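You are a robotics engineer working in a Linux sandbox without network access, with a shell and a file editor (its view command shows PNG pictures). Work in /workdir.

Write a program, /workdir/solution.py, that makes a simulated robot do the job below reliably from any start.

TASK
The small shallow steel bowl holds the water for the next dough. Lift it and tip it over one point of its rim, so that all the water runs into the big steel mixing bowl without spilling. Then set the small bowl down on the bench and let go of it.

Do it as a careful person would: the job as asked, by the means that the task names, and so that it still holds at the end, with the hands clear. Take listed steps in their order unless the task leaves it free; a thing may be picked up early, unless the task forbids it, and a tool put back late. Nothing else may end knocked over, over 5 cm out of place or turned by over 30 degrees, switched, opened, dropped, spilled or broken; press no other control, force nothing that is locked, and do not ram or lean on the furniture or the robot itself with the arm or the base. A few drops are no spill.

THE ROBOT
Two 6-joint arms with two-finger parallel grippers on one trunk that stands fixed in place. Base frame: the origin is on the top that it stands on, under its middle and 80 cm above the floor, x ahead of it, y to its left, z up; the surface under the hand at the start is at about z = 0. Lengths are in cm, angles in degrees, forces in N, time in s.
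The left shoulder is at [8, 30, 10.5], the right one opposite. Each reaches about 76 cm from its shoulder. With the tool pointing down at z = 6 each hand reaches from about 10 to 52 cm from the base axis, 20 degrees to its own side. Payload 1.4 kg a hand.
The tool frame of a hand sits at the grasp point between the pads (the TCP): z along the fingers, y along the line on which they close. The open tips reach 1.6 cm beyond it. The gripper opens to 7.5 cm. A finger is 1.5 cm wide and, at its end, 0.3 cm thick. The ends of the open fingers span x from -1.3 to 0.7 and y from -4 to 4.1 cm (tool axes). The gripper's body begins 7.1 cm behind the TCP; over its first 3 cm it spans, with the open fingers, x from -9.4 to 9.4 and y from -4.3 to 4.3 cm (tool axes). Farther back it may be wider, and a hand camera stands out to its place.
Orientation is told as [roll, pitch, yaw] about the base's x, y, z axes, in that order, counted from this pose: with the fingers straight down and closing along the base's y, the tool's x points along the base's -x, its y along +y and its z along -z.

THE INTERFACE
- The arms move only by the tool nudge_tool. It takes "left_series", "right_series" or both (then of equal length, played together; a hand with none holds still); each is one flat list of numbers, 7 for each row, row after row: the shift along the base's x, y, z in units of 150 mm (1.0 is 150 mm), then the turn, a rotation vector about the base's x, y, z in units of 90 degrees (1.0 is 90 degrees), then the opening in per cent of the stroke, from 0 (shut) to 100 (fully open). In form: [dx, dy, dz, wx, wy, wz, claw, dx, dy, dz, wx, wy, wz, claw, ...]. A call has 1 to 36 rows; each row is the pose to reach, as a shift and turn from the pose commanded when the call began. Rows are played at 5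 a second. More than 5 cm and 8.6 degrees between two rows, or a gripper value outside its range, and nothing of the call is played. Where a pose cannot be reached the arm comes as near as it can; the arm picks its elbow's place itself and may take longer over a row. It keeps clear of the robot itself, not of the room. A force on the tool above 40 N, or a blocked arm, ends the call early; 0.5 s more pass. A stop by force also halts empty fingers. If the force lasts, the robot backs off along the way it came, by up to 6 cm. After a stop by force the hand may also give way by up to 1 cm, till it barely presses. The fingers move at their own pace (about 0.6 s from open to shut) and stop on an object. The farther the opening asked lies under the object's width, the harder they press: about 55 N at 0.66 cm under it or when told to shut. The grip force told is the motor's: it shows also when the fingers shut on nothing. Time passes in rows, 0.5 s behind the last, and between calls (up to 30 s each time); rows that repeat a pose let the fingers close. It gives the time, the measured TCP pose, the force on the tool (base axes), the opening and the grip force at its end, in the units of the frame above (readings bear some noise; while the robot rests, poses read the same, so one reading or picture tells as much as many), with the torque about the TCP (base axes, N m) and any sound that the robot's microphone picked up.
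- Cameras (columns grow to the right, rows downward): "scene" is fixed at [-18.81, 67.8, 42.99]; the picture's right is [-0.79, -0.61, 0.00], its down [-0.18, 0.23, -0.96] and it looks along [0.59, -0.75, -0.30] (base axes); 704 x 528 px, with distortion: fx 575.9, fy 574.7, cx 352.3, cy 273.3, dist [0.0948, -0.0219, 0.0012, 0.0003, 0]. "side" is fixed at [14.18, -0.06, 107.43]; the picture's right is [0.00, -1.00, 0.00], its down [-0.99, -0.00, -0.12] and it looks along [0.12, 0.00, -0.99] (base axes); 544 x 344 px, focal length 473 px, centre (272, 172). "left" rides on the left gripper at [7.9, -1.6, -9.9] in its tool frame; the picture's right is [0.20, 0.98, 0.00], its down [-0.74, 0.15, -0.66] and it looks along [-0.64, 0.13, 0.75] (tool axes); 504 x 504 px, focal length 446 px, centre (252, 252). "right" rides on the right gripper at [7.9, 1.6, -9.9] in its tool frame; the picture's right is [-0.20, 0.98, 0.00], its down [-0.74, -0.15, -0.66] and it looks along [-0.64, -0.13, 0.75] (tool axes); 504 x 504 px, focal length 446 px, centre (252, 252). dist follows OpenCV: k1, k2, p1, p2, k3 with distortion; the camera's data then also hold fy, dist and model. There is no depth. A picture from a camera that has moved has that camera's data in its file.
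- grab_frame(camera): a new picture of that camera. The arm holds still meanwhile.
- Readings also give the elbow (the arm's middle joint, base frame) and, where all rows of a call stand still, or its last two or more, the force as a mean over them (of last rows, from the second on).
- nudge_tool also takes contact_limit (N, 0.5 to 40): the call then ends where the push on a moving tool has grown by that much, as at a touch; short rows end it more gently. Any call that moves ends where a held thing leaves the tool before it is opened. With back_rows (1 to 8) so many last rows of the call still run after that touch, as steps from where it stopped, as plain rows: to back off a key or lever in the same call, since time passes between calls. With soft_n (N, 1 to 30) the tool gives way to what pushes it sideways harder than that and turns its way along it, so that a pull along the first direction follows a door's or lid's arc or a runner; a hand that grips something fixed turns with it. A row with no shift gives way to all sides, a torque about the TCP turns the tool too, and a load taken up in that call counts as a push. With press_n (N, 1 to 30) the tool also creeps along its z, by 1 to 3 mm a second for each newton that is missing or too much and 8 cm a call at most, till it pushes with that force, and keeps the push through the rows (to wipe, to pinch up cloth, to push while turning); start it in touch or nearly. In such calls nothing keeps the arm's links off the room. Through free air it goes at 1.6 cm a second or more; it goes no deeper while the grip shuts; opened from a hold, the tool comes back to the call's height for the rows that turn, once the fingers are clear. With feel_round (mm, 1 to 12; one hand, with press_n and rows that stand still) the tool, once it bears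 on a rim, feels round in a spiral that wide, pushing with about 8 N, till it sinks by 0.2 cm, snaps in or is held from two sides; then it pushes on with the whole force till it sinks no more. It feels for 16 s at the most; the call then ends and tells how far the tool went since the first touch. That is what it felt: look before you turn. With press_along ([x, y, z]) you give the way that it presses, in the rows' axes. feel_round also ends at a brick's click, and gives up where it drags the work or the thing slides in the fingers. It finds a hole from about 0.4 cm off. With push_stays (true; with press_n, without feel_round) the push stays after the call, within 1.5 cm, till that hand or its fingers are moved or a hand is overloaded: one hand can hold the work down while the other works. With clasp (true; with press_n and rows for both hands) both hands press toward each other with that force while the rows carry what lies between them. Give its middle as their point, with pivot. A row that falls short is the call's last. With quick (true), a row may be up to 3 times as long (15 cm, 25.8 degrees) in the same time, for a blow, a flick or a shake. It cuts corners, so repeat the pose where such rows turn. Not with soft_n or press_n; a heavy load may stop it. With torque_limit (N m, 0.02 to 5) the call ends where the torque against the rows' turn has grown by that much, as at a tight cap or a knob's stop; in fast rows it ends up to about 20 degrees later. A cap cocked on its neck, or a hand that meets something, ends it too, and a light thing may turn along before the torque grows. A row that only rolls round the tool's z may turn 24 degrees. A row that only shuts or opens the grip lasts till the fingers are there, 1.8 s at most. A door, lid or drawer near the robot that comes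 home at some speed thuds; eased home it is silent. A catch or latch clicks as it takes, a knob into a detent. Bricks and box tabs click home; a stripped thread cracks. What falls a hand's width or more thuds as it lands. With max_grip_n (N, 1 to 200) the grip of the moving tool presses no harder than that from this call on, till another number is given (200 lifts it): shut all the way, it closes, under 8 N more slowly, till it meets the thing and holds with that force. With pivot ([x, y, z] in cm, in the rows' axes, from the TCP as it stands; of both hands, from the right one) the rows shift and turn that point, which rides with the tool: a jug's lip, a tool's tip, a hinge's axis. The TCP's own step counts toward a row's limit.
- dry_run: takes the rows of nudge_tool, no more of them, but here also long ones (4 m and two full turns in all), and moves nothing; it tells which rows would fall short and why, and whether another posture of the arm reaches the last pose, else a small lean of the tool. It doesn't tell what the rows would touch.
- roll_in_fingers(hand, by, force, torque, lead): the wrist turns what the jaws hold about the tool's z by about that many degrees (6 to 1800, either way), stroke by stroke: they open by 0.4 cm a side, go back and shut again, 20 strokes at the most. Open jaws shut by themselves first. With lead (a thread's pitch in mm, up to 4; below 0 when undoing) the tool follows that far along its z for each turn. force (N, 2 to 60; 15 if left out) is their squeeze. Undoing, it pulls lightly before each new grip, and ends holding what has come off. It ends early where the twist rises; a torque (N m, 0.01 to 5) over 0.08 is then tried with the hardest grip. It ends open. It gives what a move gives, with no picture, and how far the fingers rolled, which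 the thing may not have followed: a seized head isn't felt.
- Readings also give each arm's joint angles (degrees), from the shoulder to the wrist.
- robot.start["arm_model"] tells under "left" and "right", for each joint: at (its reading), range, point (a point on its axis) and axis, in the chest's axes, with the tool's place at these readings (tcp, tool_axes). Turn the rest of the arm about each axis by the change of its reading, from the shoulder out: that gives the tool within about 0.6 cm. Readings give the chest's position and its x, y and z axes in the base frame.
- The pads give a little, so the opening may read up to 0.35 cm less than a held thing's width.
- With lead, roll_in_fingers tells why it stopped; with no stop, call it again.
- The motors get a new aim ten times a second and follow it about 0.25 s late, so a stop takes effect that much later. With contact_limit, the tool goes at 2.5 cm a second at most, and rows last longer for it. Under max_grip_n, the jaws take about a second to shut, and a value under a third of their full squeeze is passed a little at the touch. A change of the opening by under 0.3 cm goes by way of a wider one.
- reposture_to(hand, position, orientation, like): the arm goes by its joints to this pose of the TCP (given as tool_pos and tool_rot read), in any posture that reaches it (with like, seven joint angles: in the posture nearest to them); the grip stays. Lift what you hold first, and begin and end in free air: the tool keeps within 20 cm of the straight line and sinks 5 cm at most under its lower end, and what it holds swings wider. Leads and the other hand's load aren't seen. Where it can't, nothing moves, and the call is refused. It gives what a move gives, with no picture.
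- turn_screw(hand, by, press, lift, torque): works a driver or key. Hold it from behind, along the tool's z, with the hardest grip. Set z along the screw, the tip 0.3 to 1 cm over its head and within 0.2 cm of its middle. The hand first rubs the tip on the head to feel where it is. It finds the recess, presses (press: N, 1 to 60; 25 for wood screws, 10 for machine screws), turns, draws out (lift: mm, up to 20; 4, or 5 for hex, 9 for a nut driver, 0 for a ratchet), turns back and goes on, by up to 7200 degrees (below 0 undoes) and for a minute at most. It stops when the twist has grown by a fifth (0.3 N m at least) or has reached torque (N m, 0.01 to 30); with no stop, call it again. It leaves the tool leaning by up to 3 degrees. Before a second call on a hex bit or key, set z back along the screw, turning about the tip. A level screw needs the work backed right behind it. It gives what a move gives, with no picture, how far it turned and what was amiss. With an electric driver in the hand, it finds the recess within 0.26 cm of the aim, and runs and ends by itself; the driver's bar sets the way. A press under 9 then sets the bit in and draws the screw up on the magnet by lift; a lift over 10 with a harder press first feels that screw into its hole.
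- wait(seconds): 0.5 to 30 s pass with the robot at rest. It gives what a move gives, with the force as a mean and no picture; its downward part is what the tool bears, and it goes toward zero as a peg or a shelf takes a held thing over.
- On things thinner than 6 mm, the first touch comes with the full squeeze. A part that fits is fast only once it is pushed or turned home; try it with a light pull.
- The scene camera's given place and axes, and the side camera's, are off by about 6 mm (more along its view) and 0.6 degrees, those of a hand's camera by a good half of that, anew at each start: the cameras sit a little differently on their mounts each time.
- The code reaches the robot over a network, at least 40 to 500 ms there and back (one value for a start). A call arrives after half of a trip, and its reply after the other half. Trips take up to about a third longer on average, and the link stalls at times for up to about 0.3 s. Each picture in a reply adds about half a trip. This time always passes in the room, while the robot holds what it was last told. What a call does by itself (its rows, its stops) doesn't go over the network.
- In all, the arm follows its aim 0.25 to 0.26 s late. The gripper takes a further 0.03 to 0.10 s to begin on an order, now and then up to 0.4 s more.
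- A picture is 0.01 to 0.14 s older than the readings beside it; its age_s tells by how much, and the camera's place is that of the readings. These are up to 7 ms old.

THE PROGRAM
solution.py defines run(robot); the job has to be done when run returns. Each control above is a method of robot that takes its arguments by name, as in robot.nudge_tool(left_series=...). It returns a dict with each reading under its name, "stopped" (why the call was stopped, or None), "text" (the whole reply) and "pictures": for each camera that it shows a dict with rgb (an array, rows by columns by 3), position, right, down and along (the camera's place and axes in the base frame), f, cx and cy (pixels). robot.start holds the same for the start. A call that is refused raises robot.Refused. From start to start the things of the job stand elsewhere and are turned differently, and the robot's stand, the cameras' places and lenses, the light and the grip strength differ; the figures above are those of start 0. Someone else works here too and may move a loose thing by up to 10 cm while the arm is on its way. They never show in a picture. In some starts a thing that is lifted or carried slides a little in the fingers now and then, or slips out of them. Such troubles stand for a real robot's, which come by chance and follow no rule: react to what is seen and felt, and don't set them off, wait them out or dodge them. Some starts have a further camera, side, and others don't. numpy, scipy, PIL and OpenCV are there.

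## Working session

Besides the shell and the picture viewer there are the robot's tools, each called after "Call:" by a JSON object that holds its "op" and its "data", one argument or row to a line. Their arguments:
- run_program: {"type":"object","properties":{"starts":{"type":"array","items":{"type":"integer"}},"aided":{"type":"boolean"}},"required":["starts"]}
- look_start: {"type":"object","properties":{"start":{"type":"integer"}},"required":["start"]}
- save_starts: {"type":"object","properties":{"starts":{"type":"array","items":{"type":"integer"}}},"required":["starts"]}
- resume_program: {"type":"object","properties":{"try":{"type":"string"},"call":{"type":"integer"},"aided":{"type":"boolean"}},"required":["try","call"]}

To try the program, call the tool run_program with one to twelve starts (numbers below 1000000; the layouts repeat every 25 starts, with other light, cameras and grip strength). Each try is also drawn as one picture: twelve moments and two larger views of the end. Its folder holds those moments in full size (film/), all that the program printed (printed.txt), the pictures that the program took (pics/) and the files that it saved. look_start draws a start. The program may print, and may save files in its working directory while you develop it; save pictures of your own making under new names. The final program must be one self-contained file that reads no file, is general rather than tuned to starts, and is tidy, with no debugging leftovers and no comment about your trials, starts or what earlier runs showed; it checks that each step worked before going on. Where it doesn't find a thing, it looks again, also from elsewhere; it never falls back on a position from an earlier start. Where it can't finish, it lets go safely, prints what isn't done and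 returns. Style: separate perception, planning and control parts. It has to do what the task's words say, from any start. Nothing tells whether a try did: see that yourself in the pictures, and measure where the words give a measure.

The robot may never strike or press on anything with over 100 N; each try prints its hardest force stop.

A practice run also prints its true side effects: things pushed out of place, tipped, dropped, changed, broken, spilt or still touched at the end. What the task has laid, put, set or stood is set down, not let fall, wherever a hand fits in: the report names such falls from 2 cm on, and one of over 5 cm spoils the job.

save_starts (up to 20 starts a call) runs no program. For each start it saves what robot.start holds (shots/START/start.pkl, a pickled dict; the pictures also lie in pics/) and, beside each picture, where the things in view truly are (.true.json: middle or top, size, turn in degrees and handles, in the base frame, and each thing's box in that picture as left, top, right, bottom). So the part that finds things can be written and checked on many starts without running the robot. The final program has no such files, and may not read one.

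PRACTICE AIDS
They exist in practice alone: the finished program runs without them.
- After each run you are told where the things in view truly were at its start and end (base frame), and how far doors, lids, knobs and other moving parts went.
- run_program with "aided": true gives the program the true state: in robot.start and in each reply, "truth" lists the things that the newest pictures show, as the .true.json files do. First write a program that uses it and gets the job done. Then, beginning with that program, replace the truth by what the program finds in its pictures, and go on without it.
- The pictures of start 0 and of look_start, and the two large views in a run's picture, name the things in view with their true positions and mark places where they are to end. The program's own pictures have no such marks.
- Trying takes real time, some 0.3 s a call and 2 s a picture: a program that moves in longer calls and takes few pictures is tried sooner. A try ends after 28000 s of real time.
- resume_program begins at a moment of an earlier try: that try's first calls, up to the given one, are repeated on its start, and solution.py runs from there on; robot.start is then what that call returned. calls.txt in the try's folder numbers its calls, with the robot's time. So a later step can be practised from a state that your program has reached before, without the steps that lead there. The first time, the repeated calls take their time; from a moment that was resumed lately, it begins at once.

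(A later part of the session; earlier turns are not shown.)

```bash
cd /workdir && cat src/e_job.py src/z_dev.py
```

```text
# ------------------------------------------------------------------------------------------------
# The job
# ------------------------------------------------------------------------------------------------

ATTEMPTS = 6
MOST_SLIDE = 0.7  # of the full bowl down the fingers; beyond it, it is put back and gripped anew
EMPTYING_TILT = 88.0


def first(ranked, what):
    if not ranked:
        raise Trouble(f"there is no way to {what} within reach")
    return ranked[0][1]


class Job:
    def __init__(self, robot):
        self.robot = robot
        self.hand = Hand(robot, "left")
        self.eyes = Eyes(robot, self.hand)
        self.planner = Planner(Kinematics(robot.start, "left"))
        self.big = None
        self.grip = None  # the grip in use, from the first look at the bowl till the hand is clear
        self.home = None  # the centre of the small bowl's rim where it stands on the bench
        self.hold = None  # the tool in the held bowl's frame
        self.trail = []  # the held bowl's poses on its way out, to be passed again on the way back
        self.poured = self.put_back = False

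    # Getting ready

    def swing_to(self, goal):
        self.hand.follow(self.planner.swing(self.hand.pose, goal), 12.0, 30.0)

    def park_right_hand(self):
        hand = Hand(self.robot, "right")
        base = Kinematics(self.robot.start, "right").base
        hand.opening = NARROW
        tilted = turn([0, -25, 0]) @ FINGERS_DOWN
        swing = turn(bearing(hand.pose.p - base) * UP)
        hand.move_to(Pose(hand.pose.p * FLAT + 19.0 * UP - 2.0 * swing[:, 0], swing @ tilted))
        swing = turn(-10.0 * UP)
        hand.move_to(Pose(base + swing @ [28.0, 0.0, 21.0], swing @ tilted))

    def calibrate(self):
        self.hand.opening = 70.0
        for heading in (0.0, -25.0, -50.0, 20.0):
            self.swing_to(self.planner.raised(heading))
            self.eyes.calibrate()
            if self.eyes.mount:
                return
        raise Trouble("the hand's camera does not show the fingers clearly")

    def find(self, shape, tolerance, allowed):
        """A bowl's centre by the fixed cameras or, if they fall short, by the hand's camera."""
        if self.hand.pose.gap_to(self.planner.raised())[0] > 2.0:
            self.swing_to(self.planner.raised())
        hint, doubt = self.eyes.survey(shape, allowed)
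        if doubt <= tolerance:
            return hint
        self.hand.opening = 100.0
        for place in ([] if hint is None else [hint]) + self.planner.search_places(shape):
            for _, viewpoint in self.planner.viewpoints(shape, place, self.eyes.mount)[:1]:
                self.swing_to(viewpoint)
                rim = self.eyes.standing(shape, place, 18.0, allowed)
                centre = rim and self.hand.true_up(rim)
                self.swing_to(self.planner.raised())
                if rim:
                    return centre
        if hint is None:
            raise Trouble(f"the {shape.name} is not to be seen")
        return hint

    def beside_big_bowl(self, centre):
        return flat_distance(centre, self.big) > BIG.radius + 2.0

    # Taking the small bowl

    def reach_for_bowl(self):
        """Bring the open fingers to either side of its wall, looking again at every step."""
        hand, eyes = self.hand, self.eyes
        self.big = self.find(BIG, 2.0, lambda centre: True)
        small = self.find(SMALL, 3.0, self.beside_big_bowl) * FLAT + SMALL.height * UP
        grip = first(self.planner.grips(small, self.big), "take the small bowl")
        DBG(grip)
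        hand.opening = NARROW
        self.swing_to(grip.lookout(small))
        rim = eyes.standing(SMALL, small, 5.0)
        if rim is None or flat_distance(rim.centre, small) > 4.0:
            raise Trouble("the small bowl is no longer where it was seen")
        self.grip, self.home = grip, hand.true_up(rim)
        for back, speed in ((HOVER, 6.0), (0.0, 2.5), (0.0, 1.0), (0.0, 1.0)):
            hand.move_to(grip.grasp(self.home, back), speed)
            rim = eyes.still_there(self.home)
            if rim is None:
                raise Trouble("the small bowl is no longer where it was seen")
            self.home = hand.true_up(rim)
            distance, angle = hand.pose.gap_to(grip.grasp(self.home))
            DBG("off", grip.grasp(self.home).p - hand.pose.p, angle)
            if distance < 0.2 and angle < 2.5:
                break
        if distance > 0.6:
            raise Trouble("the fingers do not come to the small bowl's wall")

    def look_in_hand(self):
        """Check that the bowl is held, note how it lies now and tell how far it has slid down."""
        if not self.hand.pinching:
            raise Trouble("the small bowl is not in the fingers")
        meant = self.hand.pose @ self.grip.hold().inverse()
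        bowl = self.eyes.held(meant) or self.eyes.held(meant)
        if bowl:
            self.hold = bowl.inverse() @ self.hand.pose
        return (self.hold.at(PAD) - PINCH) @ WALL[:, 2]

    def carry(self, goal, speed):
        path = self.planner.swing(self.hand.pose @ self.hold.inverse(), goal)
        self.hand.follow(lambda share: path(share) @ self.hold, speed, 22.0)

    def carry_out(self, goal, speed):
        self.carry(goal, speed)
        self.trail.append(goal)
        return self.look_in_hand()

    def lift(self):
        standing = level_frame(self.home, self.grip.heading)
        self.hold = standing.inverse() @ self.hand.pose
        self.hand.work_fingers(SHUTTING)
        if not self.hand.pinching:
            raise Trouble("the fingers missed the small bowl's wall")
        low = standing.shifted(HOVER * UP)
        if self.carry_out(low, 2.5) > MOST_SLIDE:
            raise Trouble("the small bowl slid in the fingers")
        pour = first(self.planner.pours(self.big, self.hold), "pour")
        stops = self.planner.stopovers(low, pour.bowl(0), self.hold, self.big)
        if self.carry_out(first(stops, "carry the small bowl"), 6.0) > MOST_SLIDE:
            raise Trouble("the small bowl slid in the fingers")

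    # Pouring

    def big_bowl_has_moved(self):
        centre, doubt = self.eyes.survey(BIG, lambda centre: True)
        moved = centre is not None and flat_distance(centre, self.big) > 1.0 + 1.2 * doubt
        if moved:
            self.big = centre
        return moved

    def choose_pour(self):
        tilts = np.linspace(0, FULL_TILT, 15)
        for _, pour in self.planner.pours(self.big, self.hold)[:12]:
            start = self.hand.pose @ self.hold.inverse()
            way = self.planner.samples(start, pour.bowl(0), 15) + [pour.bowl(t) for t in tilts]
            if self.hand.reaches([bowl @ self.hold for bowl in way]):
                DBG(pour)
                return pour
            DBG("not in reach", pour)
        raise Trouble("there is no way to pour within reach")

    def pour(self):
        hand = self.hand
        for _ in range(ATTEMPTS):
            pour = self.choose_pour()
            self.carry_out(pour.bowl(0), 8.0)
            if not self.big_bowl_has_moved():
                break
        else:
            raise Trouble("the mixing bowl does not stay in place")
        tilt = 0.0
        for goal in (FULL_TILT, FULL_TILT + 8.0):
            hand.follow(lambda s: pour.bowl(tilt + s * (goal - tilt)) @ self.hold, 5.0, 14.0)
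            tilt = goal
            hand.wait(2.5)
            self.look_in_hand()
            axis = (hand.pose @ self.hold.inverse()).R[:, 2]
            self.poured = angle_between(axis, UP) >= EMPTYING_TILT
            if self.poured:
                break
        hand.follow(lambda s: pour.bowl((1 - s) * tilt) @ self.hold, 10.0, 25.0)
        self.look_in_hand()
        if not self.poured:
            raise Trouble("the small bowl did not tip far enough to empty")

    # Letting go

    def set_down(self):
        """Bring the held bowl back the way it came, and stand it on the bench."""
        while self.trail:
            self.carry(self.trail[-1], 10.0 if self.poured else 6.0)
            self.trail.pop()
        self.look_in_hand()
        self.carry(level_frame(self.home - 0.1 * UP, self.grip.heading), 2.0)

    def withdraw(self):
        """Open the fingers and take them out of the bowl, up along its wall."""
        hand, grip = self.hand, self.grip
        if hand.opening == 0:
            hand.work_fingers(SHUTTING[::-2])
        if hand.pose.gap_to(grip.grasp(self.home))[0] < HOVER:
            out = level_frame(self.home, grip.heading).R @ WALL[:, 2]
            hand.move_to(hand.pose.shifted(HOVER * out), 3.0)
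            hand.move_to(grip.lookout(self.home))
        self.grip, self.trail = None, []

    def let_go(self):
        if self.hand.pinching:
            self.set_down()
        if self.grip:
            self.withdraw()

    def check_standing(self):
        rim = self.eyes.standing(SMALL, self.home, 5.0)
        if rim is None:
            self.find(SMALL, np.inf, self.beside_big_bowl)
        self.put_back = True

    def go_on(self):
        """Do what is left of the job."""
        if not self.eyes.mount:
            self.calibrate()
        if not self.poured:
            self.reach_for_bowl()
            self.lift()
            self.pour()
        self.let_go()
        self.check_standing()
        self.swing_to(self.planner.raised())


def run(robot):
    job = Job(robot)
    job.park_right_hand()
    for _ in range(ATTEMPTS):
        try:
            job.go_on()
            print("Done")
            return
        except (Trouble, robot.Refused) as trouble:
            print(f"Trouble: {trouble}.")
            job.let_go()
    print("Not done")


import pickle, traceback
np.set_printoptions(precision=2, suppress=True, linewidth=200)
def DBG(*a):
    print(' ', *[round(float(x), 2) if isinstance(x, (float, np.floating)) else (('rim %s %s %.2f' % (x.centre, x.axis, x.support)) if isinstance(x, Rim) else x) for x in a])
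class _Spy:
    def __init__(s, r):
        s.r = r; s.start = r.start; s.Refused = r.Refused; s.log = []; s.last = r.start
        if NO_SIDE: s.start = dict(r.start, pictures={k: v for k, v in r.start['pictures'].items() if k != 'side'})
    def __getattr__(s, name):
        def call(**kw):
            o = getattr(s.r, name)(**kw)
            if 'left_tool_pos' in o: s.last = o
            s.log.append((name, kw, o, s.last))
            if name == 'grab_frame':
                t = [(t['name'][:5], t['centre'], t['tilt']) for t in o.get('truth', []) if 'bowl' in t['name']]
                print('      [%d pic %s]' % (len(s.log), kw['camera']), t or '')
            elif 'left_tool_pos' in o:
                extra = [l for l in o['text'].split('\n') if not l.startswith(('left_', 'right_', 'chest', 'time', 'left joints', 'right joints'))]
                print('      [%d t%.0f]' % (len(s.log), o['time']), o['left_tool_pos'], 'gap', o['left_finger_gap'], 'F', o['left_ft_force'], o['stopped'] or '', extra or '')
            return o
        return call
_run = run
def run(robot):
    spy = _Spy(robot)
    try: _run(spy)
    except Exception: print(traceback.format_exc())
    for c in ('side', 'scene'): spy.grab_frame(camera=c)
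    pickle.dump(spy.log, open('log.pkl', 'wb'))
NO_SIDE = False
```

Call:
{"op": "run_program", "data": {
  "starts": [0,4,7],
  "aided": true
}}

```text
start 0: the program ran to its end; ended at 117 s after 59 calls; force stops 0; side effects: none; picture: runs/008_start0/film.png
truly, at the start (base frame, cm): small steel bowl middle [25.1, 23.5, 2.1], turned 38.0 degrees; steel mixing bowl middle [36.7, -7.1, 6.3], turned -143.0 degrees; open bag of flour middle [53.0, -43.0, 9.4], turned -98.0 degrees; sunflower oil bottle middle [59.0, 35.0, 13.7], turned -80.0 degrees; sponge middle [21.0, -37.0, 1.6]; lid middle [59.0, 35.0, 26.8], turned -80.0 degrees; bread bags box middle [41.0, 62.0, 12.0], turned -94.0 degrees; dial middle [19.0, 55.0, 4.8], turned to 0.0 degrees (shut 0.0, open 355.0); kitchen timer middle [19.0, 55.0, 1.7], turned -90.0 degrees
truly, at the end (base frame, cm): small steel bowl middle [25.6, 23.9, 2.1], turned 35.0 degrees; steel mixing bowl middle [36.7, -7.1, 6.3], turned -143.0 degrees; sponge middle [21.0, -37.0, 1.6]; open bag of flour middle [53.0, -43.0, 9.4], turned -98.0 degrees; lid middle [59.0, 35.0, 26.8], turned -80.0 degrees; sunflower oil bottle middle [59.0, 35.0, 13.7], turned -80.0 degrees; bread bags box middle [41.0, 62.0, 12.0], turned -94.0 degrees
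truly, parts that move: dial turns from 0 (shut) to 355 (open) degrees: 0 at the start, 0 to 0 on the way, 0 at the end
p 0.41 F [0.2, -0.2, 0.1]  
      [35 t68] [24.85, 18.95, 7.03] gap 0.41 F [0.3, 0.7, -3.4]  
      [36 pic left] [('small', [25.3, 23.5, 5.3], 1), ('steel', [36.7, -7.1, 6.3], 0)]
  held 0.47 shift [ 0.05 -0.   -0.03] rot [-0.87  0.02 -1.05]
      [37 t72] [27.56, 18.84, 20.44] gap 0.41 F [-1.7, -0.1, -2.8]  
      [38 pic left] [('small', [30.0, 22.3, 18.9], 1), ('steel', [36.7, -7.1, 6.3], 0)]
  held 0.39 shift [ 0.01 -0.   -0.08] rot [-2.08  0.3   0.33]
  Pour(spot=array([37.6 , -5.98,  0.  ]), heading=np.float64(-170.49083449069738), swivel=np.float64(30.0), lip_side=np.float64(20.0))
      [40 t77] [27.53, -8.99, 20.27] gap 0.41 F [-0.8, 2.9, -3.7]  
      [41 pic left] [('small', [32.0, -8.8, 18.6], 2), ('steel', [36.7, -7.1, 6.3], 0)]
  held 0.35 shift [-0.   -0.    0.12] rot [-0.83 -1.47  0.27]
      [42 pic side] [('small', [32.0, -8.8, 18.6], 2), ('steel', [36.7, -7.1, 6.3], 0)]
  survey side mixing bowl rim [36.46 -6.93 12.73] [-0.  0.  1.] 0.77
      [43 t86] [36.75, -3.97, 24.84] gap 0.39 F [-0.8, -0.2, 1.7]  
      [44 t89] [36.75, -3.97, 24.81] gap 0.39 F [-0.9, -0.5, 1.0]  
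      [45 pic left] [('small', [36.6, -6.1, 20.6], 95), ('steel', [36.7, -7.1, 6.3], 0)]
  held 0.42 shift [ 0.04 -0.   -0.03] rot [-0.94  0.01 -1.  ]
      [46 t95] [27.55, -8.98, 20.3] gap 0.39 F [1.7, -3.8, 1.5]  
      [47 pic left] [('small', [31.9, -8.7, 18.5], 1), ('steel', [36.7, -7.1, 6.3], 0)]
  held 0.34 shift [ 0.   -0.   -0.06] rot [-1.19  0.13 -0.45]
      [48 t97] [27.6, -9.28, 20.35] gap 0.39 F [0.3, 2.0, -2.4]  
      [49 t101] [27.88, 18.54, 20.58] gap 0.39 F [0.4, -2.3, 1.2]  
      [50 t102] [24.64, 19.23, 7.36] gap 0.39 F [1.1, 1.8, 2.2]  
      [51 pic left] [('small', [25.1, 23.8, 5.6], 0), ('steel', [36.7, -7.1, 6.3], 0)]
  held 0.45 shift [ 0.05 -0.   -0.03] rot [-0.74 -0.01 -1.2 ]
      [52 t106] [24.99, 19.32, 3.71] gap 0.39 F [-2.0, -2.2, 5.7]  
      [53 t110] [25.01, 19.31, 3.63] gap 2.74 F [0.0, -0.3, -0.2]  
      [54 t111] [24.87, 18.15, 6.86] gap 2.74 F [0.2, 0.3, -1.5]  
      [55 t113] [24.41, 21.29, 10.71] gap 2.74 F [-2.2, 1.2, -1.1]  
      [56 pic left] [('small', [25.6, 23.9, 2.1], 0), ('steel', [36.7, -7.1, 6.3], 0)]
  standing small bowl rim [26.15 24.45  3.91] [0.01 0.   1.  ] 0.85
      [57 t116] [35.93, 30.07, 32.94] gap 2.74 F [-1.1, 0.0, -3.0]  
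Done
      [58 pic side] [('small', [25.6, 23.9, 2.1], 0), ('steel', [36.7, -7.1, 6.3], 0)]
      [59 pic scene] [('small', [25.6, 23.9, 2.1], 0), ('steel', [36.7, -7.1, 6.3], 0)]

start 4: the program ran to its end; ended at 95 s after 38 calls; force stops 0; side effects: none; picture: runs/008_start4/film.png
truly, at the start (base frame, cm): small steel bowl middle [35.0, 24.9, 2.1], turned -130.0 degrees; steel mixing bowl middle [29.5, -15.9, 6.5], turned -155.0 degrees; sunflower oil bottle middle [59.0, 30.0, 13.7], turned -80.0 degrees; open bag of flour middle [53.0, -48.0, 9.4], turned -98.0 degrees; lid middle [59.0, 30.0, 26.8], turned -80.0 degrees; sponge middle [21.0, -42.0, 1.6]; bread bags box middle [41.0, 57.0, 12.0], turned -94.0 degrees; dial middle [19.0, 50.0, 4.8], turned to 0.0 degrees (shut 0.0, open 355.0)
truly, at the end (base frame, cm): small steel bowl middle [35.2, 24.8, 2.1], turned -128.0 degrees; steel mixing bowl middle [29.8, -16.0, 6.3], turned -155.0 degrees; lid middle [59.0, 30.0, 26.8], turned -80.0 degrees; sponge middle [21.0, -42.0, 1.6]; open bag of flour middle [53.0, -48.0, 9.4], turned -98.0 degrees; sunflower oil bottle middle [59.0, 30.0, 13.7], turned -80.0 degrees; bread bags box middle [41.0, 57.0, 12.0], turned -94.0 degrees
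truly, parts that move: dial turns from 0 (shut) to 355 (open) degrees: 0 at the start, 0 to 0 on the way, 0 at the end
7, 1.1, 1.8]  
      [14 t33] [33.24, 30.3, 7.38] gap 0.46 F [0.8, -1.6, -2.7]  
      [15 pic left] [('small', [34.9, 25.3, 5.1], 2), ('steel', [29.8, -16.0, 6.3], 0)]
  held 0.42 shift [-0.08  0.    0.17] rot [ 2.29 -0.73 -0.18]
      [16 t38] [32.59, 29.4, 20.14] gap 0.46 F [-0.7, 0.4, -3.1]  
      [17 pic left] [('small', [35.1, 25.2, 17.8], 1), ('steel', [29.8, -16.0, 6.3], 0)]
  held 0.42 shift [ 0.07 -0.    0.08] rot [1.68 0.05 1.31]
  Pour(spot=array([ 27.58, -15.95,   0.  ]), heading=np.float64(56.82501177880673), swivel=np.float64(-60.0), lip_side=np.float64(-20.0))
      [19 t45] [34.8, -7.96, 20.37] gap 0.41 F [-3.8, 4.0, -5.3]  
      [20 pic left] [('small', [32.7, -11.4, 17.2], 2), ('steel', [29.8, -16.0, 6.3], 0)]
  held 0.47 shift [ 0.07  0.   -0.47] rot [-0.36 -0.3   1.7 ]
      [21 pic side] [('small', [32.7, -11.5, 17.2], 2), ('steel', [29.8, -16.0, 6.3], 0)]
  survey side mixing bowl rim [ 29.01 -15.53  12.75] [-0.  0.  1.] 0.90
      [22 t55] [26.57, -13.49, 24.37] gap 0.42 F [-0.4, -2.2, 0.0]  
      [23 t59] [26.52, -13.52, 24.35] gap 0.42 F [0.5, -1.9, -0.7]  
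      [24 pic left] [('small', [29.3, -16.3, 17.8], 97), ('steel', [29.8, -16.0, 6.3], 0)]
  held 0.42 shift [-0.01  0.   -0.71] rot [-3.05  0.06  1.47]
      [25 t67] [34.71, -7.75, 21.21] gap 0.42 F [1.0, -0.9, -1.3]  
      [26 pic left] [('small', [32.3, -11.4, 17.6], 3), ('steel', [29.8, -16.0, 6.3], 0)]
  held 0.47 shift [ 0.07  0.   -0.82] rot [-4.38  0.17  2.09]
      [27 t69] [34.95, -8.14, 21.5] gap 0.42 F [1.4, -1.9, 1.0]  
      [28 t74] [32.54, 29.71, 21.04] gap 0.42 F [0.5, 0.7, -0.1]  
      [29 t76] [33.27, 30.1, 8.54] gap 0.42 F [-0.3, 0.3, 1.6]  
      [30 pic left] [('small', [34.9, 24.8, 5.7], 0), ('steel', [29.8, -16.0, 6.3], 0)]
  held 0.53 shift [ 0.07 -0.   -0.81] rot [-4.37 -0.04  1.84]
      [31 t80] [33.48, 30.19, 4.96] gap 0.42 F [-0.4, 0.3, 0.1]  
      [32 t85] [33.62, 30.12, 4.98] gap 2.83 F [0.6, 0.4, 0.1]  
      [33 t87] [33.28, 31.07, 8.18] gap 2.83 F [-0.1, 0.1, -1.6]  
      [34 t88] [33.33, 27.83, 11.38] gap 2.83 F [-3.5, -0.4, -2.1]  
      [35 pic left] [('small', [35.2, 24.8, 2.1], 0), ('steel', [29.8, -16.0, 6.3], 0)]
  standing small bowl rim [35.5  25.03  4.05] [ 0.01 -0.01  1.  ] 0.76
      [36 t93] [35.87, 29.91, 32.87] gap 2.83 F [-0.6, 0.2, -2.9]  
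Done
      [37 pic side] [('small', [35.2, 24.8, 2.1], 0), ('steel', [29.8, -16.0, 6.3], 0)]
      [38 pic scene] [('small', [35.2, 24.8, 2.1], 0), ('steel', [29.8, -16.0, 6.3], 0)]

start 7: the program ran to its end; ended at 78 s after 38 calls; force stops 0; side effects: none; picture: runs/008_start7/film.png
truly, at the start (base frame, cm): small steel bowl middle [21.6, 24.9, 2.1], turned -54.0 degrees; steel mixing bowl middle [25.4, -6.9, 6.3], turned -160.0 degrees; open bag of flour middle [53.0, -43.0, 9.4], turned -98.0 degrees; sunflower oil bottle middle [59.0, 35.0, 13.7], turned -80.0 degrees; sponge middle [21.0, -37.0, 1.6]; lid middle [59.0, 35.0, 26.8], turned -80.0 degrees; bread bags box middle [41.0, 62.0, 12.0], turned -94.0 degrees; dial middle [19.0, 55.0, 4.8], turned to 0.0 degrees (shut 0.0, open 355.0); kitchen timer middle [19.0, 55.0, 1.7], turned -90.0 degrees
truly, at the end (base frame, cm): small steel bowl middle [21.9, 24.8, 2.1], turned -65.0 degrees; steel mixing bowl middle [25.4, -6.9, 6.3], turned -160.0 degrees; sponge middle [21.0, -37.0, 1.6]; lid middle [59.0, 35.0, 26.8], turned -80.0 degrees; open bag of flour middle [53.0, -43.0, 9.4], turned -98.0 degrees; sunflower oil bottle middle [59.0, 35.0, 13.7], turned -80.0 degrees; bread bags box middle [41.0, 62.0, 12.0], turned -94.0 degrees; dial middle [19.0, 55.0, 4.8], turned to 0.0 degrees (shut 0.0, open 355.0); kitchen timer middle [19.0, 55.0, 1.7], turned -90.0 degrees
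truly, parts that move: dial turns from 0 (shut) to 355 (open) degrees: 0 at the start, 0 to 0 on the way, 0 at the end
9] gap 0.39 F [0.9, 1.7, -0.4]  
      [14 t29] [19.81, 18.81, 7.13] gap 0.39 F [-0.5, -0.1, -2.3]  
      [15 pic left] [('small', [21.7, 24.7, 5.6], 1), ('steel', [25.4, -6.9, 6.3], 0)]
  held 0.45 shift [-0.01 -0.    0.25] rot [-1.4   0.72  1.89]
      [16 t33] [28.09, 15.83, 20.26] gap 0.39 F [-1.8, 1.1, -4.0]  
      [17 pic left] [('small', [30.7, 20.8, 18.4], 0), ('steel', [25.4, -6.9, 6.3], 0)]
  held 0.39 shift [-0.04 -0.    0.18] rot [-1.35  1.03  1.38]
  Pour(spot=array([25.71, -5.25,  0.  ]), heading=np.float64(-167.85147251258923), swivel=np.float64(30.0), lip_side=np.float64(20.0))
      [19 t38] [15.75, -8.73, 19.99] gap 0.22 F [-0.3, -4.3, 0.4]  
      [20 pic left] [('small', [21.5, -7.8, 17.2], 5), ('steel', [25.4, -6.9, 6.3], 0)]
  held 0.4 shift [-0.08 -0.    0.14] rot [ 5.95 -0.14  0.22]
      [21 pic side] [('small', [21.5, -7.8, 17.2], 5), ('steel', [25.4, -6.9, 6.3], 0)]
  survey side mixing bowl rim [24.61 -6.27 13.67] [-0. -0.  1.] 0.70
      [22 t47] [24.88, -3.17, 24.84] gap 0.24 F [-0.1, -0.9, 0.6]  
      [23 t50] [24.88, -3.16, 24.81] gap 0.24 F [-1.1, 0.4, 0.9]  
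      [24 pic left] [('small', [26.3, -6.2, 19.2], 100), ('steel', [25.4, -6.9, 6.3], 0)]
  held 0.46 shift [ 0.04 -0.    0.01] rot [ 6.77  1.18 -2.26]
      [25 t56] [15.6, -9.02, 20.48] gap 0.21 F [0.9, -3.0, 1.3]  
      [26 pic left] [('small', [21.4, -7.2, 17.1], 5), ('steel', [25.4, -6.9, 6.3], 0)]
  held 0.38 shift [-0.04  0.   -0.41] rot [ 3.87 -0.73  0.48]
      [27 t58] [15.8, -8.99, 20.61] gap 0.21 F [0.4, -2.6, 0.9]  
      [28 t62] [28.03, 15.03, 20.76] gap 0.21 F [0.9, -2.4, 1.2]  
      [29 t64] [19.76, 18.98, 7.69] gap 0.21 F [1.5, -1.4, 0.3]  
      [30 pic left] [('small', [21.7, 25.1, 5.5], 0), ('steel', [25.4, -6.9, 6.3], 0)]
  held 0.44 shift [-0.06 -0.   -0.43] rot [ 4.05 -0.71  0.32]
      [31 t67] [19.96, 18.67, 4.29] gap 0.21 F [0.1, 0.0, 0.8]  
      [32 t71] [20.03, 18.7, 4.29] gap 2.84 F [-1.0, -0.6, -0.3]  
      [33 t72] [19.82, 17.5, 7.48] gap 2.84 F [-0.5, 3.2, -1.3]  
      [34 t74] [19.55, 21.12, 10.95] gap 2.84 F [1.0, 0.1, -0.3]  
      [35 pic left] [('small', [21.9, 24.8, 2.1], 0), ('steel', [25.4, -6.9, 6.3], 0)]
  standing small bowl rim [21.67 24.16  3.91] [ 0.   -0.02  1.  ] 0.88
      [36 t77] [35.68, 29.99, 32.86] gap 2.84 F [-0.9, -1.1, -0.1]  
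Done
      [37 pic side] [('small', [21.9, 24.8, 2.1], 0), ('steel', [25.4, -6.9, 6.3], 0)]
      [38 pic scene] [('small', [21.9, 24.8, 2.1], 0), ('steel', [25.4, -6.9, 6.3], 0)]
```

```bash
cd /workdir && cut -c1-220 runs/008_start0/printed.txt | head -90; echo; cut -c1-220 runs/008_start4/printed.txt | head -36;  cut -c1-220 runs/008_start7/printed.txt | head -36
```

```text
      [1 t2] [39.79, 29.74, 13.18] gap 7.5 F [0.9, 0.8, 0.3]  
      [2 t4] [39.79, 29.74, 13.18] gap 7.5 F [0.4, -0.7, 0.0]  
      [3 t7] [35.73, 29.86, 32.82] gap 5.32 F [1.3, 0.8, 2.3]  
      [4 pic left] [('small', [25.1, 23.5, 2.1], 0), ('steel', [36.7, -7.1, 6.3], 0)]
  mount [  8.53  -2.08 -10.06] 0.93
      [5 pic side] [('small', [25.1, 23.5, 2.1], 0), ('steel', [36.7, -7.1, 6.3], 0)]
  survey side mixing bowl rim [36.45 -6.94 12.74] [-0.  0.  1.] 1.00
      [6 pic side] [('small', [25.1, 23.5, 2.1], 0), ('steel', [36.7, -7.1, 6.3], 0)]
  survey side small bowl rim [25.1  23.53  4.85] [-0. -0.  1.] 1.00
  Grip(side=-1, lean=30.0, heading=np.float64(258.7888082339824))
      [7 t13] [23.54, 20.73, 11.11] gap 3.01 F [0.1, 0.1, 1.1]  
      [8 pic left] [('small', [25.1, 23.5, 2.1], 0), ('steel', [36.7, -7.1, 6.3], 0)]
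  standing small bowl rim [25.74 24.35  4.08] [-0.   -0.05  1.  ] 0.88
      [9 t15] [24.17, 17.87, 6.91] gap 3.01 F [-0.3, 1.5, 1.2]  
      [10 pic left] [('small', [25.1, 23.5, 2.1], 0), ('steel', [36.7, -7.1, 6.3], 0)]
  near rim [25.98 23.92  4.04] [-0.01 -0.    1.  ] 0.68 [ 0.25 -0.08  0.13]
  off [ 0.48  0.99 -3.17] 0.57
      [11 t17] [24.75, 18.79, 3.76] gap 3.01 F [0.0, -1.3, 1.1]  
      [12 pic left] [('small', [25.1, 23.5, 2.1], 0), ('steel', [36.7, -7.1, 6.3], 0)]
  near rim [25.99 24.    3.99] [-0. -0.  1.] 0.57 [ 0.03  0.09 -0.02]
  off [-0.07  0.16 -0.05] 0.65
      [13 t25] [24.78, 18.83, 3.77] gap 0.41 F [0.8, 0.0, -0.3]  
      [14 t27] [24.64, 18.78, 7.01] gap 0.41 F [-0.8, 1.0, -2.5]  
      [15 pic left] [('small', [25.2, 23.2, 5.3], 1), ('steel', [36.7, -7.1, 6.3], 0)]
  held 0.45 shift [ 0.05 -0.   -0.01] rot [-0.18  0.08 -1.35]
      [16 t31] [27.47, 18.37, 20.5] gap 0.41 F [1.6, -1.6, 1.0]  
      [17 pic left] [('small', [30.0, 21.9, 19.0], 1), ('steel', [36.7, -7.1, 6.3], 0)]
  held 0.32 shift [-0.04 -0.   -1.81] rot [-2.46 -3.04  1.54]
Trouble: the small bowl slid in the fingers.
      [18 t32] [26.98, 17.95, 21.76] gap 0.41 F [0.9, 0.2, -3.6]  
      [19 t35] [24.43, 18.25, 9.11] gap 0.41 F [0.1, 0.5, -0.1]  
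      [20 pic left] [('small', [25.2, 22.8, 7.6], 3), ('steel', [36.7, -7.1, 6.3], 0)]
  held 0.42 shift [ 0.05 -0.   -0.01] rot [-0.15  0.01 -1.46]
      [21 t39] [24.77, 19.08, 3.7] gap 0.41 F [-1.4, -0.8, 4.6]  
      [22 t43] [24.88, 19.19, 3.71] gap 2.87 F [-1.2, -0.3, 0.1]  
      [23 t45] [24.56, 18.15, 6.83] gap 2.87 F [0.4, 0.3, -1.2]  
      [24 t46] [24.4, 21.18, 10.89] gap 2.87 F [-0.9, 0.7, -2.0]  
      [25 t49] [35.88, 29.95, 33.0] gap 2.87 F [0.7, -0.9, 1.8]  
      [26 pic side] [('small', [25.3, 23.7, 2.1], 0), ('steel', [36.7, -7.1, 6.3], 0)]
  survey side mixing bowl rim [36.45 -6.94 12.74] [-0.  0.  1.] 1.00
      [27 pic side] [('small', [25.3, 23.7, 2.1], 0), ('steel', [36.7, -7.1, 6.3], 0)]
  survey side small bowl rim [25.31 23.73  4.95] [-0. -0.  1.] 1.00
  Grip(side=-1, lean=30.0, heading=np.float64(259.5183033783345))
      [28 t55] [23.66, 20.71, 10.94] gap 3.03 F [0.7, 0.6, 0.7]  
      [29 pic left] [('small', [25.3, 23.7, 2.1], 0), ('steel', [36.7, -7.1, 6.3], 0)]
  standing small bowl rim [25.91 24.16  3.92] [0.01 0.01 1.  ] 0.91
      [30 t57] [24.43, 17.99, 6.91] gap 3.03 F [0.9, -2.3, 0.2]  
      [31 pic left] [('small', [25.3, 23.7, 2.1], 0), ('steel', [36.7, -7.1, 6.3], 0)]
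  near rim [26.17 24.16  4.03] [-0.01 -0.    1.  ] 0.68 [ 0.2  -0.05  0.07]
  off [ 0.48  1.09 -3.17] 1.1
      [32 t59] [24.87, 19.04, 3.73] gap 3.03 F [-0.5, -0.3, 1.4]  
      [33 pic left] [('small', [25.3, 23.7, 2.1], 0), ('steel', [36.7, -7.1, 6.3], 0)]
  near rim [26.13 24.27  3.96] [-0. -0.  1.] 0.57 [-0.03  0.12 -0.04]
  off [ 0.01  0.16 -0.05] 0.56
      [34 t66] [24.97, 19.1, 3.77] gap 0.41 F [0.2, -0.2, 0.1]  
      [35 t68] [24.85, 18.95, 7.03] gap 0.41 F [0.3, 0.7, -3.4]  
      [36 pic left] [('small', [25.3, 23.5, 5.3], 1), ('steel', [36.7, -7.1, 6.3], 0)]
  held 0.47 shift [ 0.05 -0.   -0.03] rot [-0.87  0.02 -1.05]
      [37 t72] [27.56, 18.84, 20.44] gap 0.41 F [-1.7, -0.1, -2.8]  
      [38 pic left] [('small', [30.0, 22.3, 18.9], 1), ('steel', [36.7, -7.1, 6.3], 0)]
  held 0.39 shift [ 0.01 -0.   -0.08] rot [-2.08  0.3   0.33]
  Pour(spot=array([37.6 , -5.98,  0.  ]), heading=np.float64(-170.49083449069738), swivel=np.float64(30.0), lip_side=np.float64(20.0))
      [40 t77] [27.53, -8.99, 20.27] gap 0.41 F [-0.8, 2.9, -3.7]  
      [41 pic left] [('small', [32.0, -8.8, 18.6], 2), ('steel', [36.7, -7.1, 6.3], 0)]
  held 0.35 shift [-0.   -0.    0.12] rot [-0.83 -1.47  0.27]
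      [42 pic side] [('small', [32.0, -8.8, 18.6], 2), ('steel', [36.7, -7.1, 6.3], 0)]
  survey side mixing bowl rim [36.46 -6.93 12.73] [-0.  0.  1.] 0.77
      [43 t86] [36.75, -3.97, 24.84] gap 0.39 F [-0.8, -0.2, 1.7]  
      [44 t89] [36.75, -3.97, 24.81] gap 0.39 F [-0.9, -0.5, 1.0]  
      [45 pic left] [('small', [36.6, -6.1, 20.6], 95), ('steel', [36.7, -7.1, 6.3], 0)]
  held 0.42 shift [ 0.04 -0.   -0.03] rot [-0.94  0.01 -1.  ]
      [46 t95] [27.55, -8.98, 20.3] gap 0.39 F [1.7, -3.8, 1.5]  
      [47 pic left] [('small', [31.9, -8.7, 18.5], 1), ('steel', [36.7, -7.1, 6.3], 0)]
  held 0.34 shift [ 0.   -0.   -0.06] rot [-1.19  0.13 -0.45]
      [48 t97] [27.6, -9.28, 20.35] gap 0.39 F [0.3, 2.0, -2.4]  
      [49 t101] [27.88, 18.54, 20.58] gap 0.39 F [0.4, -2.3, 1.2]  
      [50 t102] [24.64, 19.23, 7.36] gap 0.39 F [1.1, 1.8, 2.2]  
      [51 pic left] [('small', [25.1, 23.8, 5.6], 0), ('steel', [36.7, -7.1, 6.3], 0)]
  held 0.45 shift [ 0.05 -0.   -0.03] rot [-0.74 -0.01 -1.2 ]
      [52 t106] [24.99, 19.32, 3.71] gap 0.39 F [-2.0, -2.2, 5.7]  
      [53 t110] [25.01, 19.31, 3.63] gap 2.74 F [0.0, -0.3, -0.2]  
      [54 t111] [24.87, 18.15, 6.86] gap 2.74 F [0.2, 0.3, -1.5]  
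      [55 t113] [24.41, 21.29, 10.71] gap 2.74 F [-2.2, 1.2, -1.1]  
      [56 pic left] [('small', [25.6, 23.9, 2.1], 0), ('steel', [36.7, -7.1, 6.3], 0)]
  standing small bowl rim [26.15 24.45  3.91] [0.01 0.   1.  ] 0.85
      [57 t116] [35.93, 30.07, 32.94] gap 2.74 F [-1.1, 0.0, -3.0]  
Done
      [58 pic side] [('small', [25.6, 23.9, 2.1], 0), ('steel', [36.7, -7.1, 6.3], 0)]
      [59 pic scene] [('small', [25.6, 23.9, 2.1], 0), ('steel', [36.7, -7.1, 6.3], 0)]

      [1 t2] [40.0, 29.68, 11.81] gap 7.49 F [-0.3, -0.8, -0.6]  
      [2 t4] [40.0, 29.68, 11.81] gap 7.49 F [-0.6, -0.5, 0.5]  
      [3 t8] [35.93, 29.96, 32.9] gap 5.28 F [0.3, 0.2, 2.3]  
      [4 pic left] [('small', [35.0, 24.9, 2.1], 0), ('steel', [29.8, -16.0, 6.3], 0)]
  mount [ 8.45 -1.55 -9.68] 0.96
      [5 pic side] [('small', [35.0, 24.9, 2.1], 0), ('steel', [29.8, -16.0, 6.3], 0)]
  survey side mixing bowl rim [ 29.01 -15.52  12.82] [0. 0. 1.] 1.00
      [6 pic side] [('small', [35.0, 24.9, 2.1], 0), ('steel', [29.8, -16.0, 6.3], 0)]
  survey side small bowl rim [33.95 24.81  5.6 ] [-0. -0.  1.] 1.00
  Grip(side=1, lean=30.0, heading=np.float64(109.46628706918244))
      [7 t16] [31.75, 27.65, 11.03] gap 3.01 F [-0.4, -0.6, 1.5]  
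      [8 pic left] [('small', [35.0, 24.9, 2.1], 0), ('steel', [29.8, -16.0, 6.3], 0)]
  standing small bowl rim [35.62 25.16  4.21] [-0.04  0.    1.  ] 0.96
      [9 t19] [33.03, 30.92, 7.06] gap 3.01 F [2.4, 1.2, 1.1]  
      [10 pic left] [('small', [35.0, 24.9, 2.1], 0), ('steel', [29.8, -16.0, 6.3], 0)]
  near rim [35.5  25.3   4.51] [-0.01  0.01  1.  ] 0.58 [0.14 0.13 0.44]
  off [ 0.43 -0.79 -2.89] 0.77
      [11 t22] [33.45, 30.09, 4.22] gap 3.01 F [0.1, 0.2, 2.3]  
      [12 pic left] [('small', [35.0, 24.9, 2.1], 0), ('steel', [29.8, -16.0, 6.3], 0)]
  near rim [35.47 25.1   4.47] [-0.  0.  1.] 0.57 [-0.01 -0.22  0.03]
  off [-0.   -0.18 -0.03] 0.35
      [13 t31] [33.55, 30.02, 4.23] gap 0.46 F [-0.7, 1.1, 1.8]  
      [14 t33] [33.24, 30.3, 7.38] gap 0.46 F [0.8, -1.6, -2.7]  
      [15 pic left] [('small', [34.9, 25.3, 5.1], 2), ('steel', [29.8, -16.0, 6.3], 0)]
  held 0.42 shift [-0.08  0.    0.17] rot [ 2.29 -0.73 -0.18]
      [16 t38] [32.59, 29.4, 20.14] gap 0.46 F [-0.7, 0.4, -3.1]  
      [17 pic left] [('small', [35.1, 25.2, 17.8], 1), ('steel', [29.8, -16.0, 6.3], 0)]
  held 0.42 shift [ 0.07 -0.    0.08] rot [1.68 0.05 1.31]
  Pour(spot=array([ 27.58, -15.95,   0.  ]), heading=np.float64(56.82501177880673), swivel=np.float64(-60.0), lip_side=np.float64(-20.0))
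      [19 t45] [34.8, -7.96, 20.37] gap 0.41 F [-3.8, 4.0, -5.3]  
      [20 pic left] [('small', [32.7, -11.4, 17.2], 2), ('steel', [29.8, -16.0, 6.3], 0)]
  held 0.47 shift [ 0.07  0.   -0.47] rot [-0.36 -0.3   1.7 ]
      [21 pic side] [('small', [32.7, -11.5, 17.2], 2), ('steel', [29.8, -16.0, 6.3], 0)]
  survey side mixing bowl rim [ 29.01 -15.53  12.75] [-0.  0.  1.] 0.90
      [22 t55] [26.57, -13.49, 24.37] gap 0.42 F [-0.4, -2.2, 0.0]  
      [23 t59] [26.52, -13.52, 24.35] gap 0.42 F [0.5, -1.9, -0.7]  
      [1 t2] [39.94, 29.67, 12.0] gap 7.49 F [-0.8, 0.1, -0.4]  
      [2 t3] [39.94, 29.67, 12.0] gap 7.49 F [-0.4, -0.5, -0.1]  
      [3 t7] [35.88, 29.99, 32.83] gap 5.31 F [0.7, -0.3, -1.4]  
      [4 pic left] [('small', [21.6, 24.9, 2.1], 0), ('steel', [25.4, -6.9, 6.3], 0)]
  mount [ 8.57 -1.51 -9.83] 0.95
      [5 pic side] [('small', [21.6, 24.9, 2.1], 0), ('steel', [25.4, -6.9, 6.3], 0)]
  survey side mixing bowl rim [24.6  -6.26 13.68] [-0.  0.  1.] 1.00
      [6 pic side] [('small', [21.6, 24.9, 2.1], 0), ('steel', [25.4, -6.9, 6.3], 0)]
  survey side small bowl rim [20.62 25.34  5.66] [-0. -0.  1.] 0.96
  Grip(side=-1, lean=30.0, heading=np.float64(259.7977059116946))
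      [7 t13] [19.05, 22.41, 11.12] gap 3.0 F [1.8, -0.2, 1.2]  
      [8 pic left] [('small', [21.6, 24.9, 2.1], 0), ('steel', [25.4, -6.9, 6.3], 0)]
  standing small bowl rim [21.67 23.95  3.84] [-0.05  0.04  1.  ] 0.96
      [9 t15] [19.8, 18.15, 6.71] gap 3.0 F [0.6, -2.0, 1.7]  
      [10 pic left] [('small', [21.6, 24.9, 2.1], 0), ('steel', [25.4, -6.9, 6.3], 0)]
  near rim [20.98 23.88  3.85] [0.01 0.02 1.  ] 0.72 [-0.35 -0.38  0.05]
  off [-0.01  0.72 -2.99] 1.4
      [11 t18] [19.92, 18.9, 3.84] gap 3.0 F [-0.7, -2.3, 0.7]  
      [12 pic left] [('small', [21.6, 24.9, 2.1], 0), ('steel', [25.4, -6.9, 6.3], 0)]
  near rim [21.05 23.99  4.05] [-0. -0.  1.] 0.61 [0.04 0.04 0.07]
  off [-0.09  0.01 -0.06] 0.57
      [13 t27] [19.78, 18.65, 3.69] gap 0.39 F [0.9, 1.7, -0.4]  
      [14 t29] [19.81, 18.81, 7.13] gap 0.39 F [-0.5, -0.1, -2.3]  
      [15 pic left] [('small', [21.7, 24.7, 5.6], 1), ('steel', [25.4, -6.9, 6.3], 0)]
  held 0.45 shift [-0.01 -0.    0.25] rot [-1.4   0.72  1.89]
      [16 t33] [28.09, 15.83, 20.26] gap 0.39 F [-1.8, 1.1, -4.0]  
      [17 pic left] [('small', [30.7, 20.8, 18.4], 0), ('steel', [25.4, -6.9, 6.3], 0)]
  held 0.39 shift [-0.04 -0.    0.18] rot [-1.35  1.03  1.38]
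  Pour(spot=array([25.71, -5.25,  0.  ]), heading=np.float64(-167.85147251258923), swivel=np.float64(30.0), lip_side=np.float64(20.0))
      [19 t38] [15.75, -8.73, 19.99] gap 0.22 F [-0.3, -4.3, 0.4]  
      [20 pic left] [('small', [21.5, -7.8, 17.2], 5), ('steel', [25.4, -6.9, 6.3], 0)]
  held 0.4 shift [-0.08 -0.    0.14] rot [ 5.95 -0.14  0.22]
      [21 pic side] [('small', [21.5, -7.8, 17.2], 5), ('steel', [25.4, -6.9, 6.3], 0)]
  survey side mixing bowl rim [24.61 -6.27 13.67] [-0. -0.  1.] 0.70
      [22 t47] [24.88, -3.17, 24.84] gap 0.24 F [-0.1, -0.9, 0.6]  
      [23 t50] [24.88, -3.16, 24.81] gap 0.24 F [-1.1, 0.4, 0.9]  
```

View /workdir/runs/008_start0/film.png

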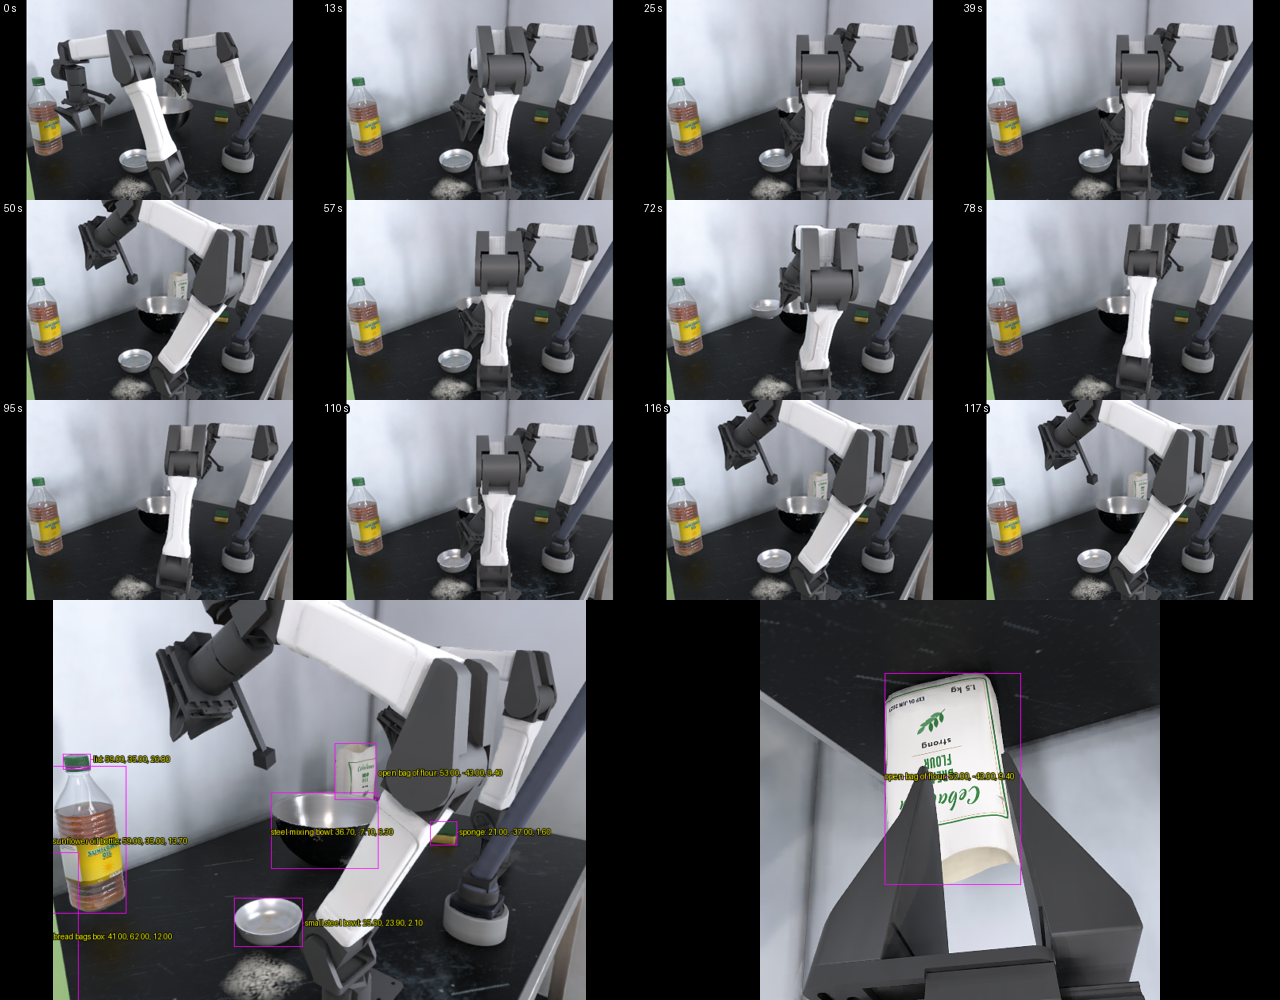

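```bash
cd /workdir && ls runs/008_start0/pics runs/008_start0 runs/008_start7/pics; cat mont.py; cat th2.py
```

```text
runs/008_start0:
calls.txt
film
film.png
log.pkl
pics
printed.txt
solution.py

runs/008_start0/pics:
000_left.json
000_left.png
000_right.json
000_right.png
000_scene.json
000_scene.png
000_side.json
000_side.png
005_left.json
005_left.png
006_side.json
006_side.png
007_side.json
007_side.png
010_left.json
010_left.png
012_left.json
012_left.png
014_left.json
014_left.png
018_left.json
018_left.png
021_left.json
021_left.png
024_left.json
024_left.png
032_side.json
032_side.png
033_side.json
033_side.png
036_left.json
036_left.png
039_left.json
039_left.png
041_left.json
041_left.png
045_left.json
045_left.png
048_left.json
048_left.png
051_left.json
051_left.png
052_side.json
052_side.png
057_left.json
057_left.png
060_left.json
060_left.png
065_left.json
065_left.png
071_left.json
071_left.png
074_side.json
074_side.png
075_scene.json
075_scene.png

runs/008_start7/pics:
000_left.json
000_left.png
000_right.json
000_right.png
000_scene.json
000_scene.png
000_side.json
000_side.png
005_left.json
005_left.png
006_side.json
006_side.png
007_side.json
007_side.png
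010_left.json
010_left.png
012_left.json
012_left.png
014_left.json
014_left.png
018_left.json
018_left.png
021_left.json
021_left.png
024_left.json
024_left.png
026_side.json
026_side.png
030_left.json
030_left.png
033_left.json
033_left.png
038_left.json
038_left.png
045_left.json
045_left.png
047_side.json
047_side.png
048_scene.json
048_scene.png
import sys, cv2, numpy as np, os
def mont(files, out, cols, w=None, labels=None):
    ims=[cv2.imread(f) if isinstance(f,str) else f for f in files]
    w=w or ims[0].shape[1]
    ims=[cv2.resize(i,(w,int(i.shape[0]*w/i.shape[1])),interpolation=cv2.INTER_AREA) for i in ims]
    h=max(i.shape[0] for i in ims)
    rows=(len(ims)+cols-1)//cols
    M=np.zeros((rows*h,cols*w,3),np.uint8)
    for k,i in enumerate(ims):
        i=i.copy()
        if labels: cv2.putText(i,str(labels[k]),(4,18),0,0.6,(0,255,255),2)
        M[k//cols*h:k//cols*h+i.shape[0],k%cols*w:k%cols*w+w]=i
    cv2.imwrite(out,M)
if __name__=='__main__':
    mont(sys.argv[4:],sys.argv[1],int(sys.argv[2]),int(sys.argv[3]),[os.path.basename(f)[:-4] for f in sys.argv[4:]])
import pickle,time,glob
from mont import mont
exec(open('src/a_head.py').read()+open('src/b_perc.py').read()+open('src/c_plan.py').read())
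np.set_printoptions(precision=2,suppress=True,linewidth=200)
M={4:(0.09,-0.63,0),7:(0.24,-0.57,-0.33),12:(0.05,-0.42,1.2),0:(-0.27,-0.52,-0.62)}
ims=[]
for s in (0,4,7,12):
    mount=Pose(np.array(M[s]),turn([0,0.07,0.2]));print('start',s)
    H=Grip(1 if s==12 else -1,35).hold()
    for n,kw,o,last in pickle.load(open(f'runs/005_start{s}/log.pkl','rb')):
        if n=='grab_frame' and kw['camera']=='left' and last['left_finger_gap']<2:
            v=View(o['pictures']['left'],mount);T=tool_pose(last,'left');tr=[t for t in o['truth'] if 'small' in t['name']][0]
            meant=T@H.inverse();t=time.time()
            b,sup=find_held(v,meant)
            D=meant.inverse()@b
            print('  ',round(sup,2),'shift',WALL.T@(D.p+D.R@PINCH-PINCH),'rot',WALL.T@rotvec_of(D.R),'| true',tr['centre'],tr['tilt'],'gap',last['left_finger_gap'],round(time.time()-t,2))
            im=np.ascontiguousarray(o['pictures']['left']['rgb'][:,:,::-1])
            for q in v.project(b.p+5.5*RING@b.R.T): cv2.circle(im,tuple(((q-0.5)*16).astype(int)),16,(0,0,255),-1,cv2.LINE_AA,4)
            ims.append(im[:320,(0 if s==12 else 104):(400 if s==12 else 504)])
mont(ims,'v/a.png',5)
```

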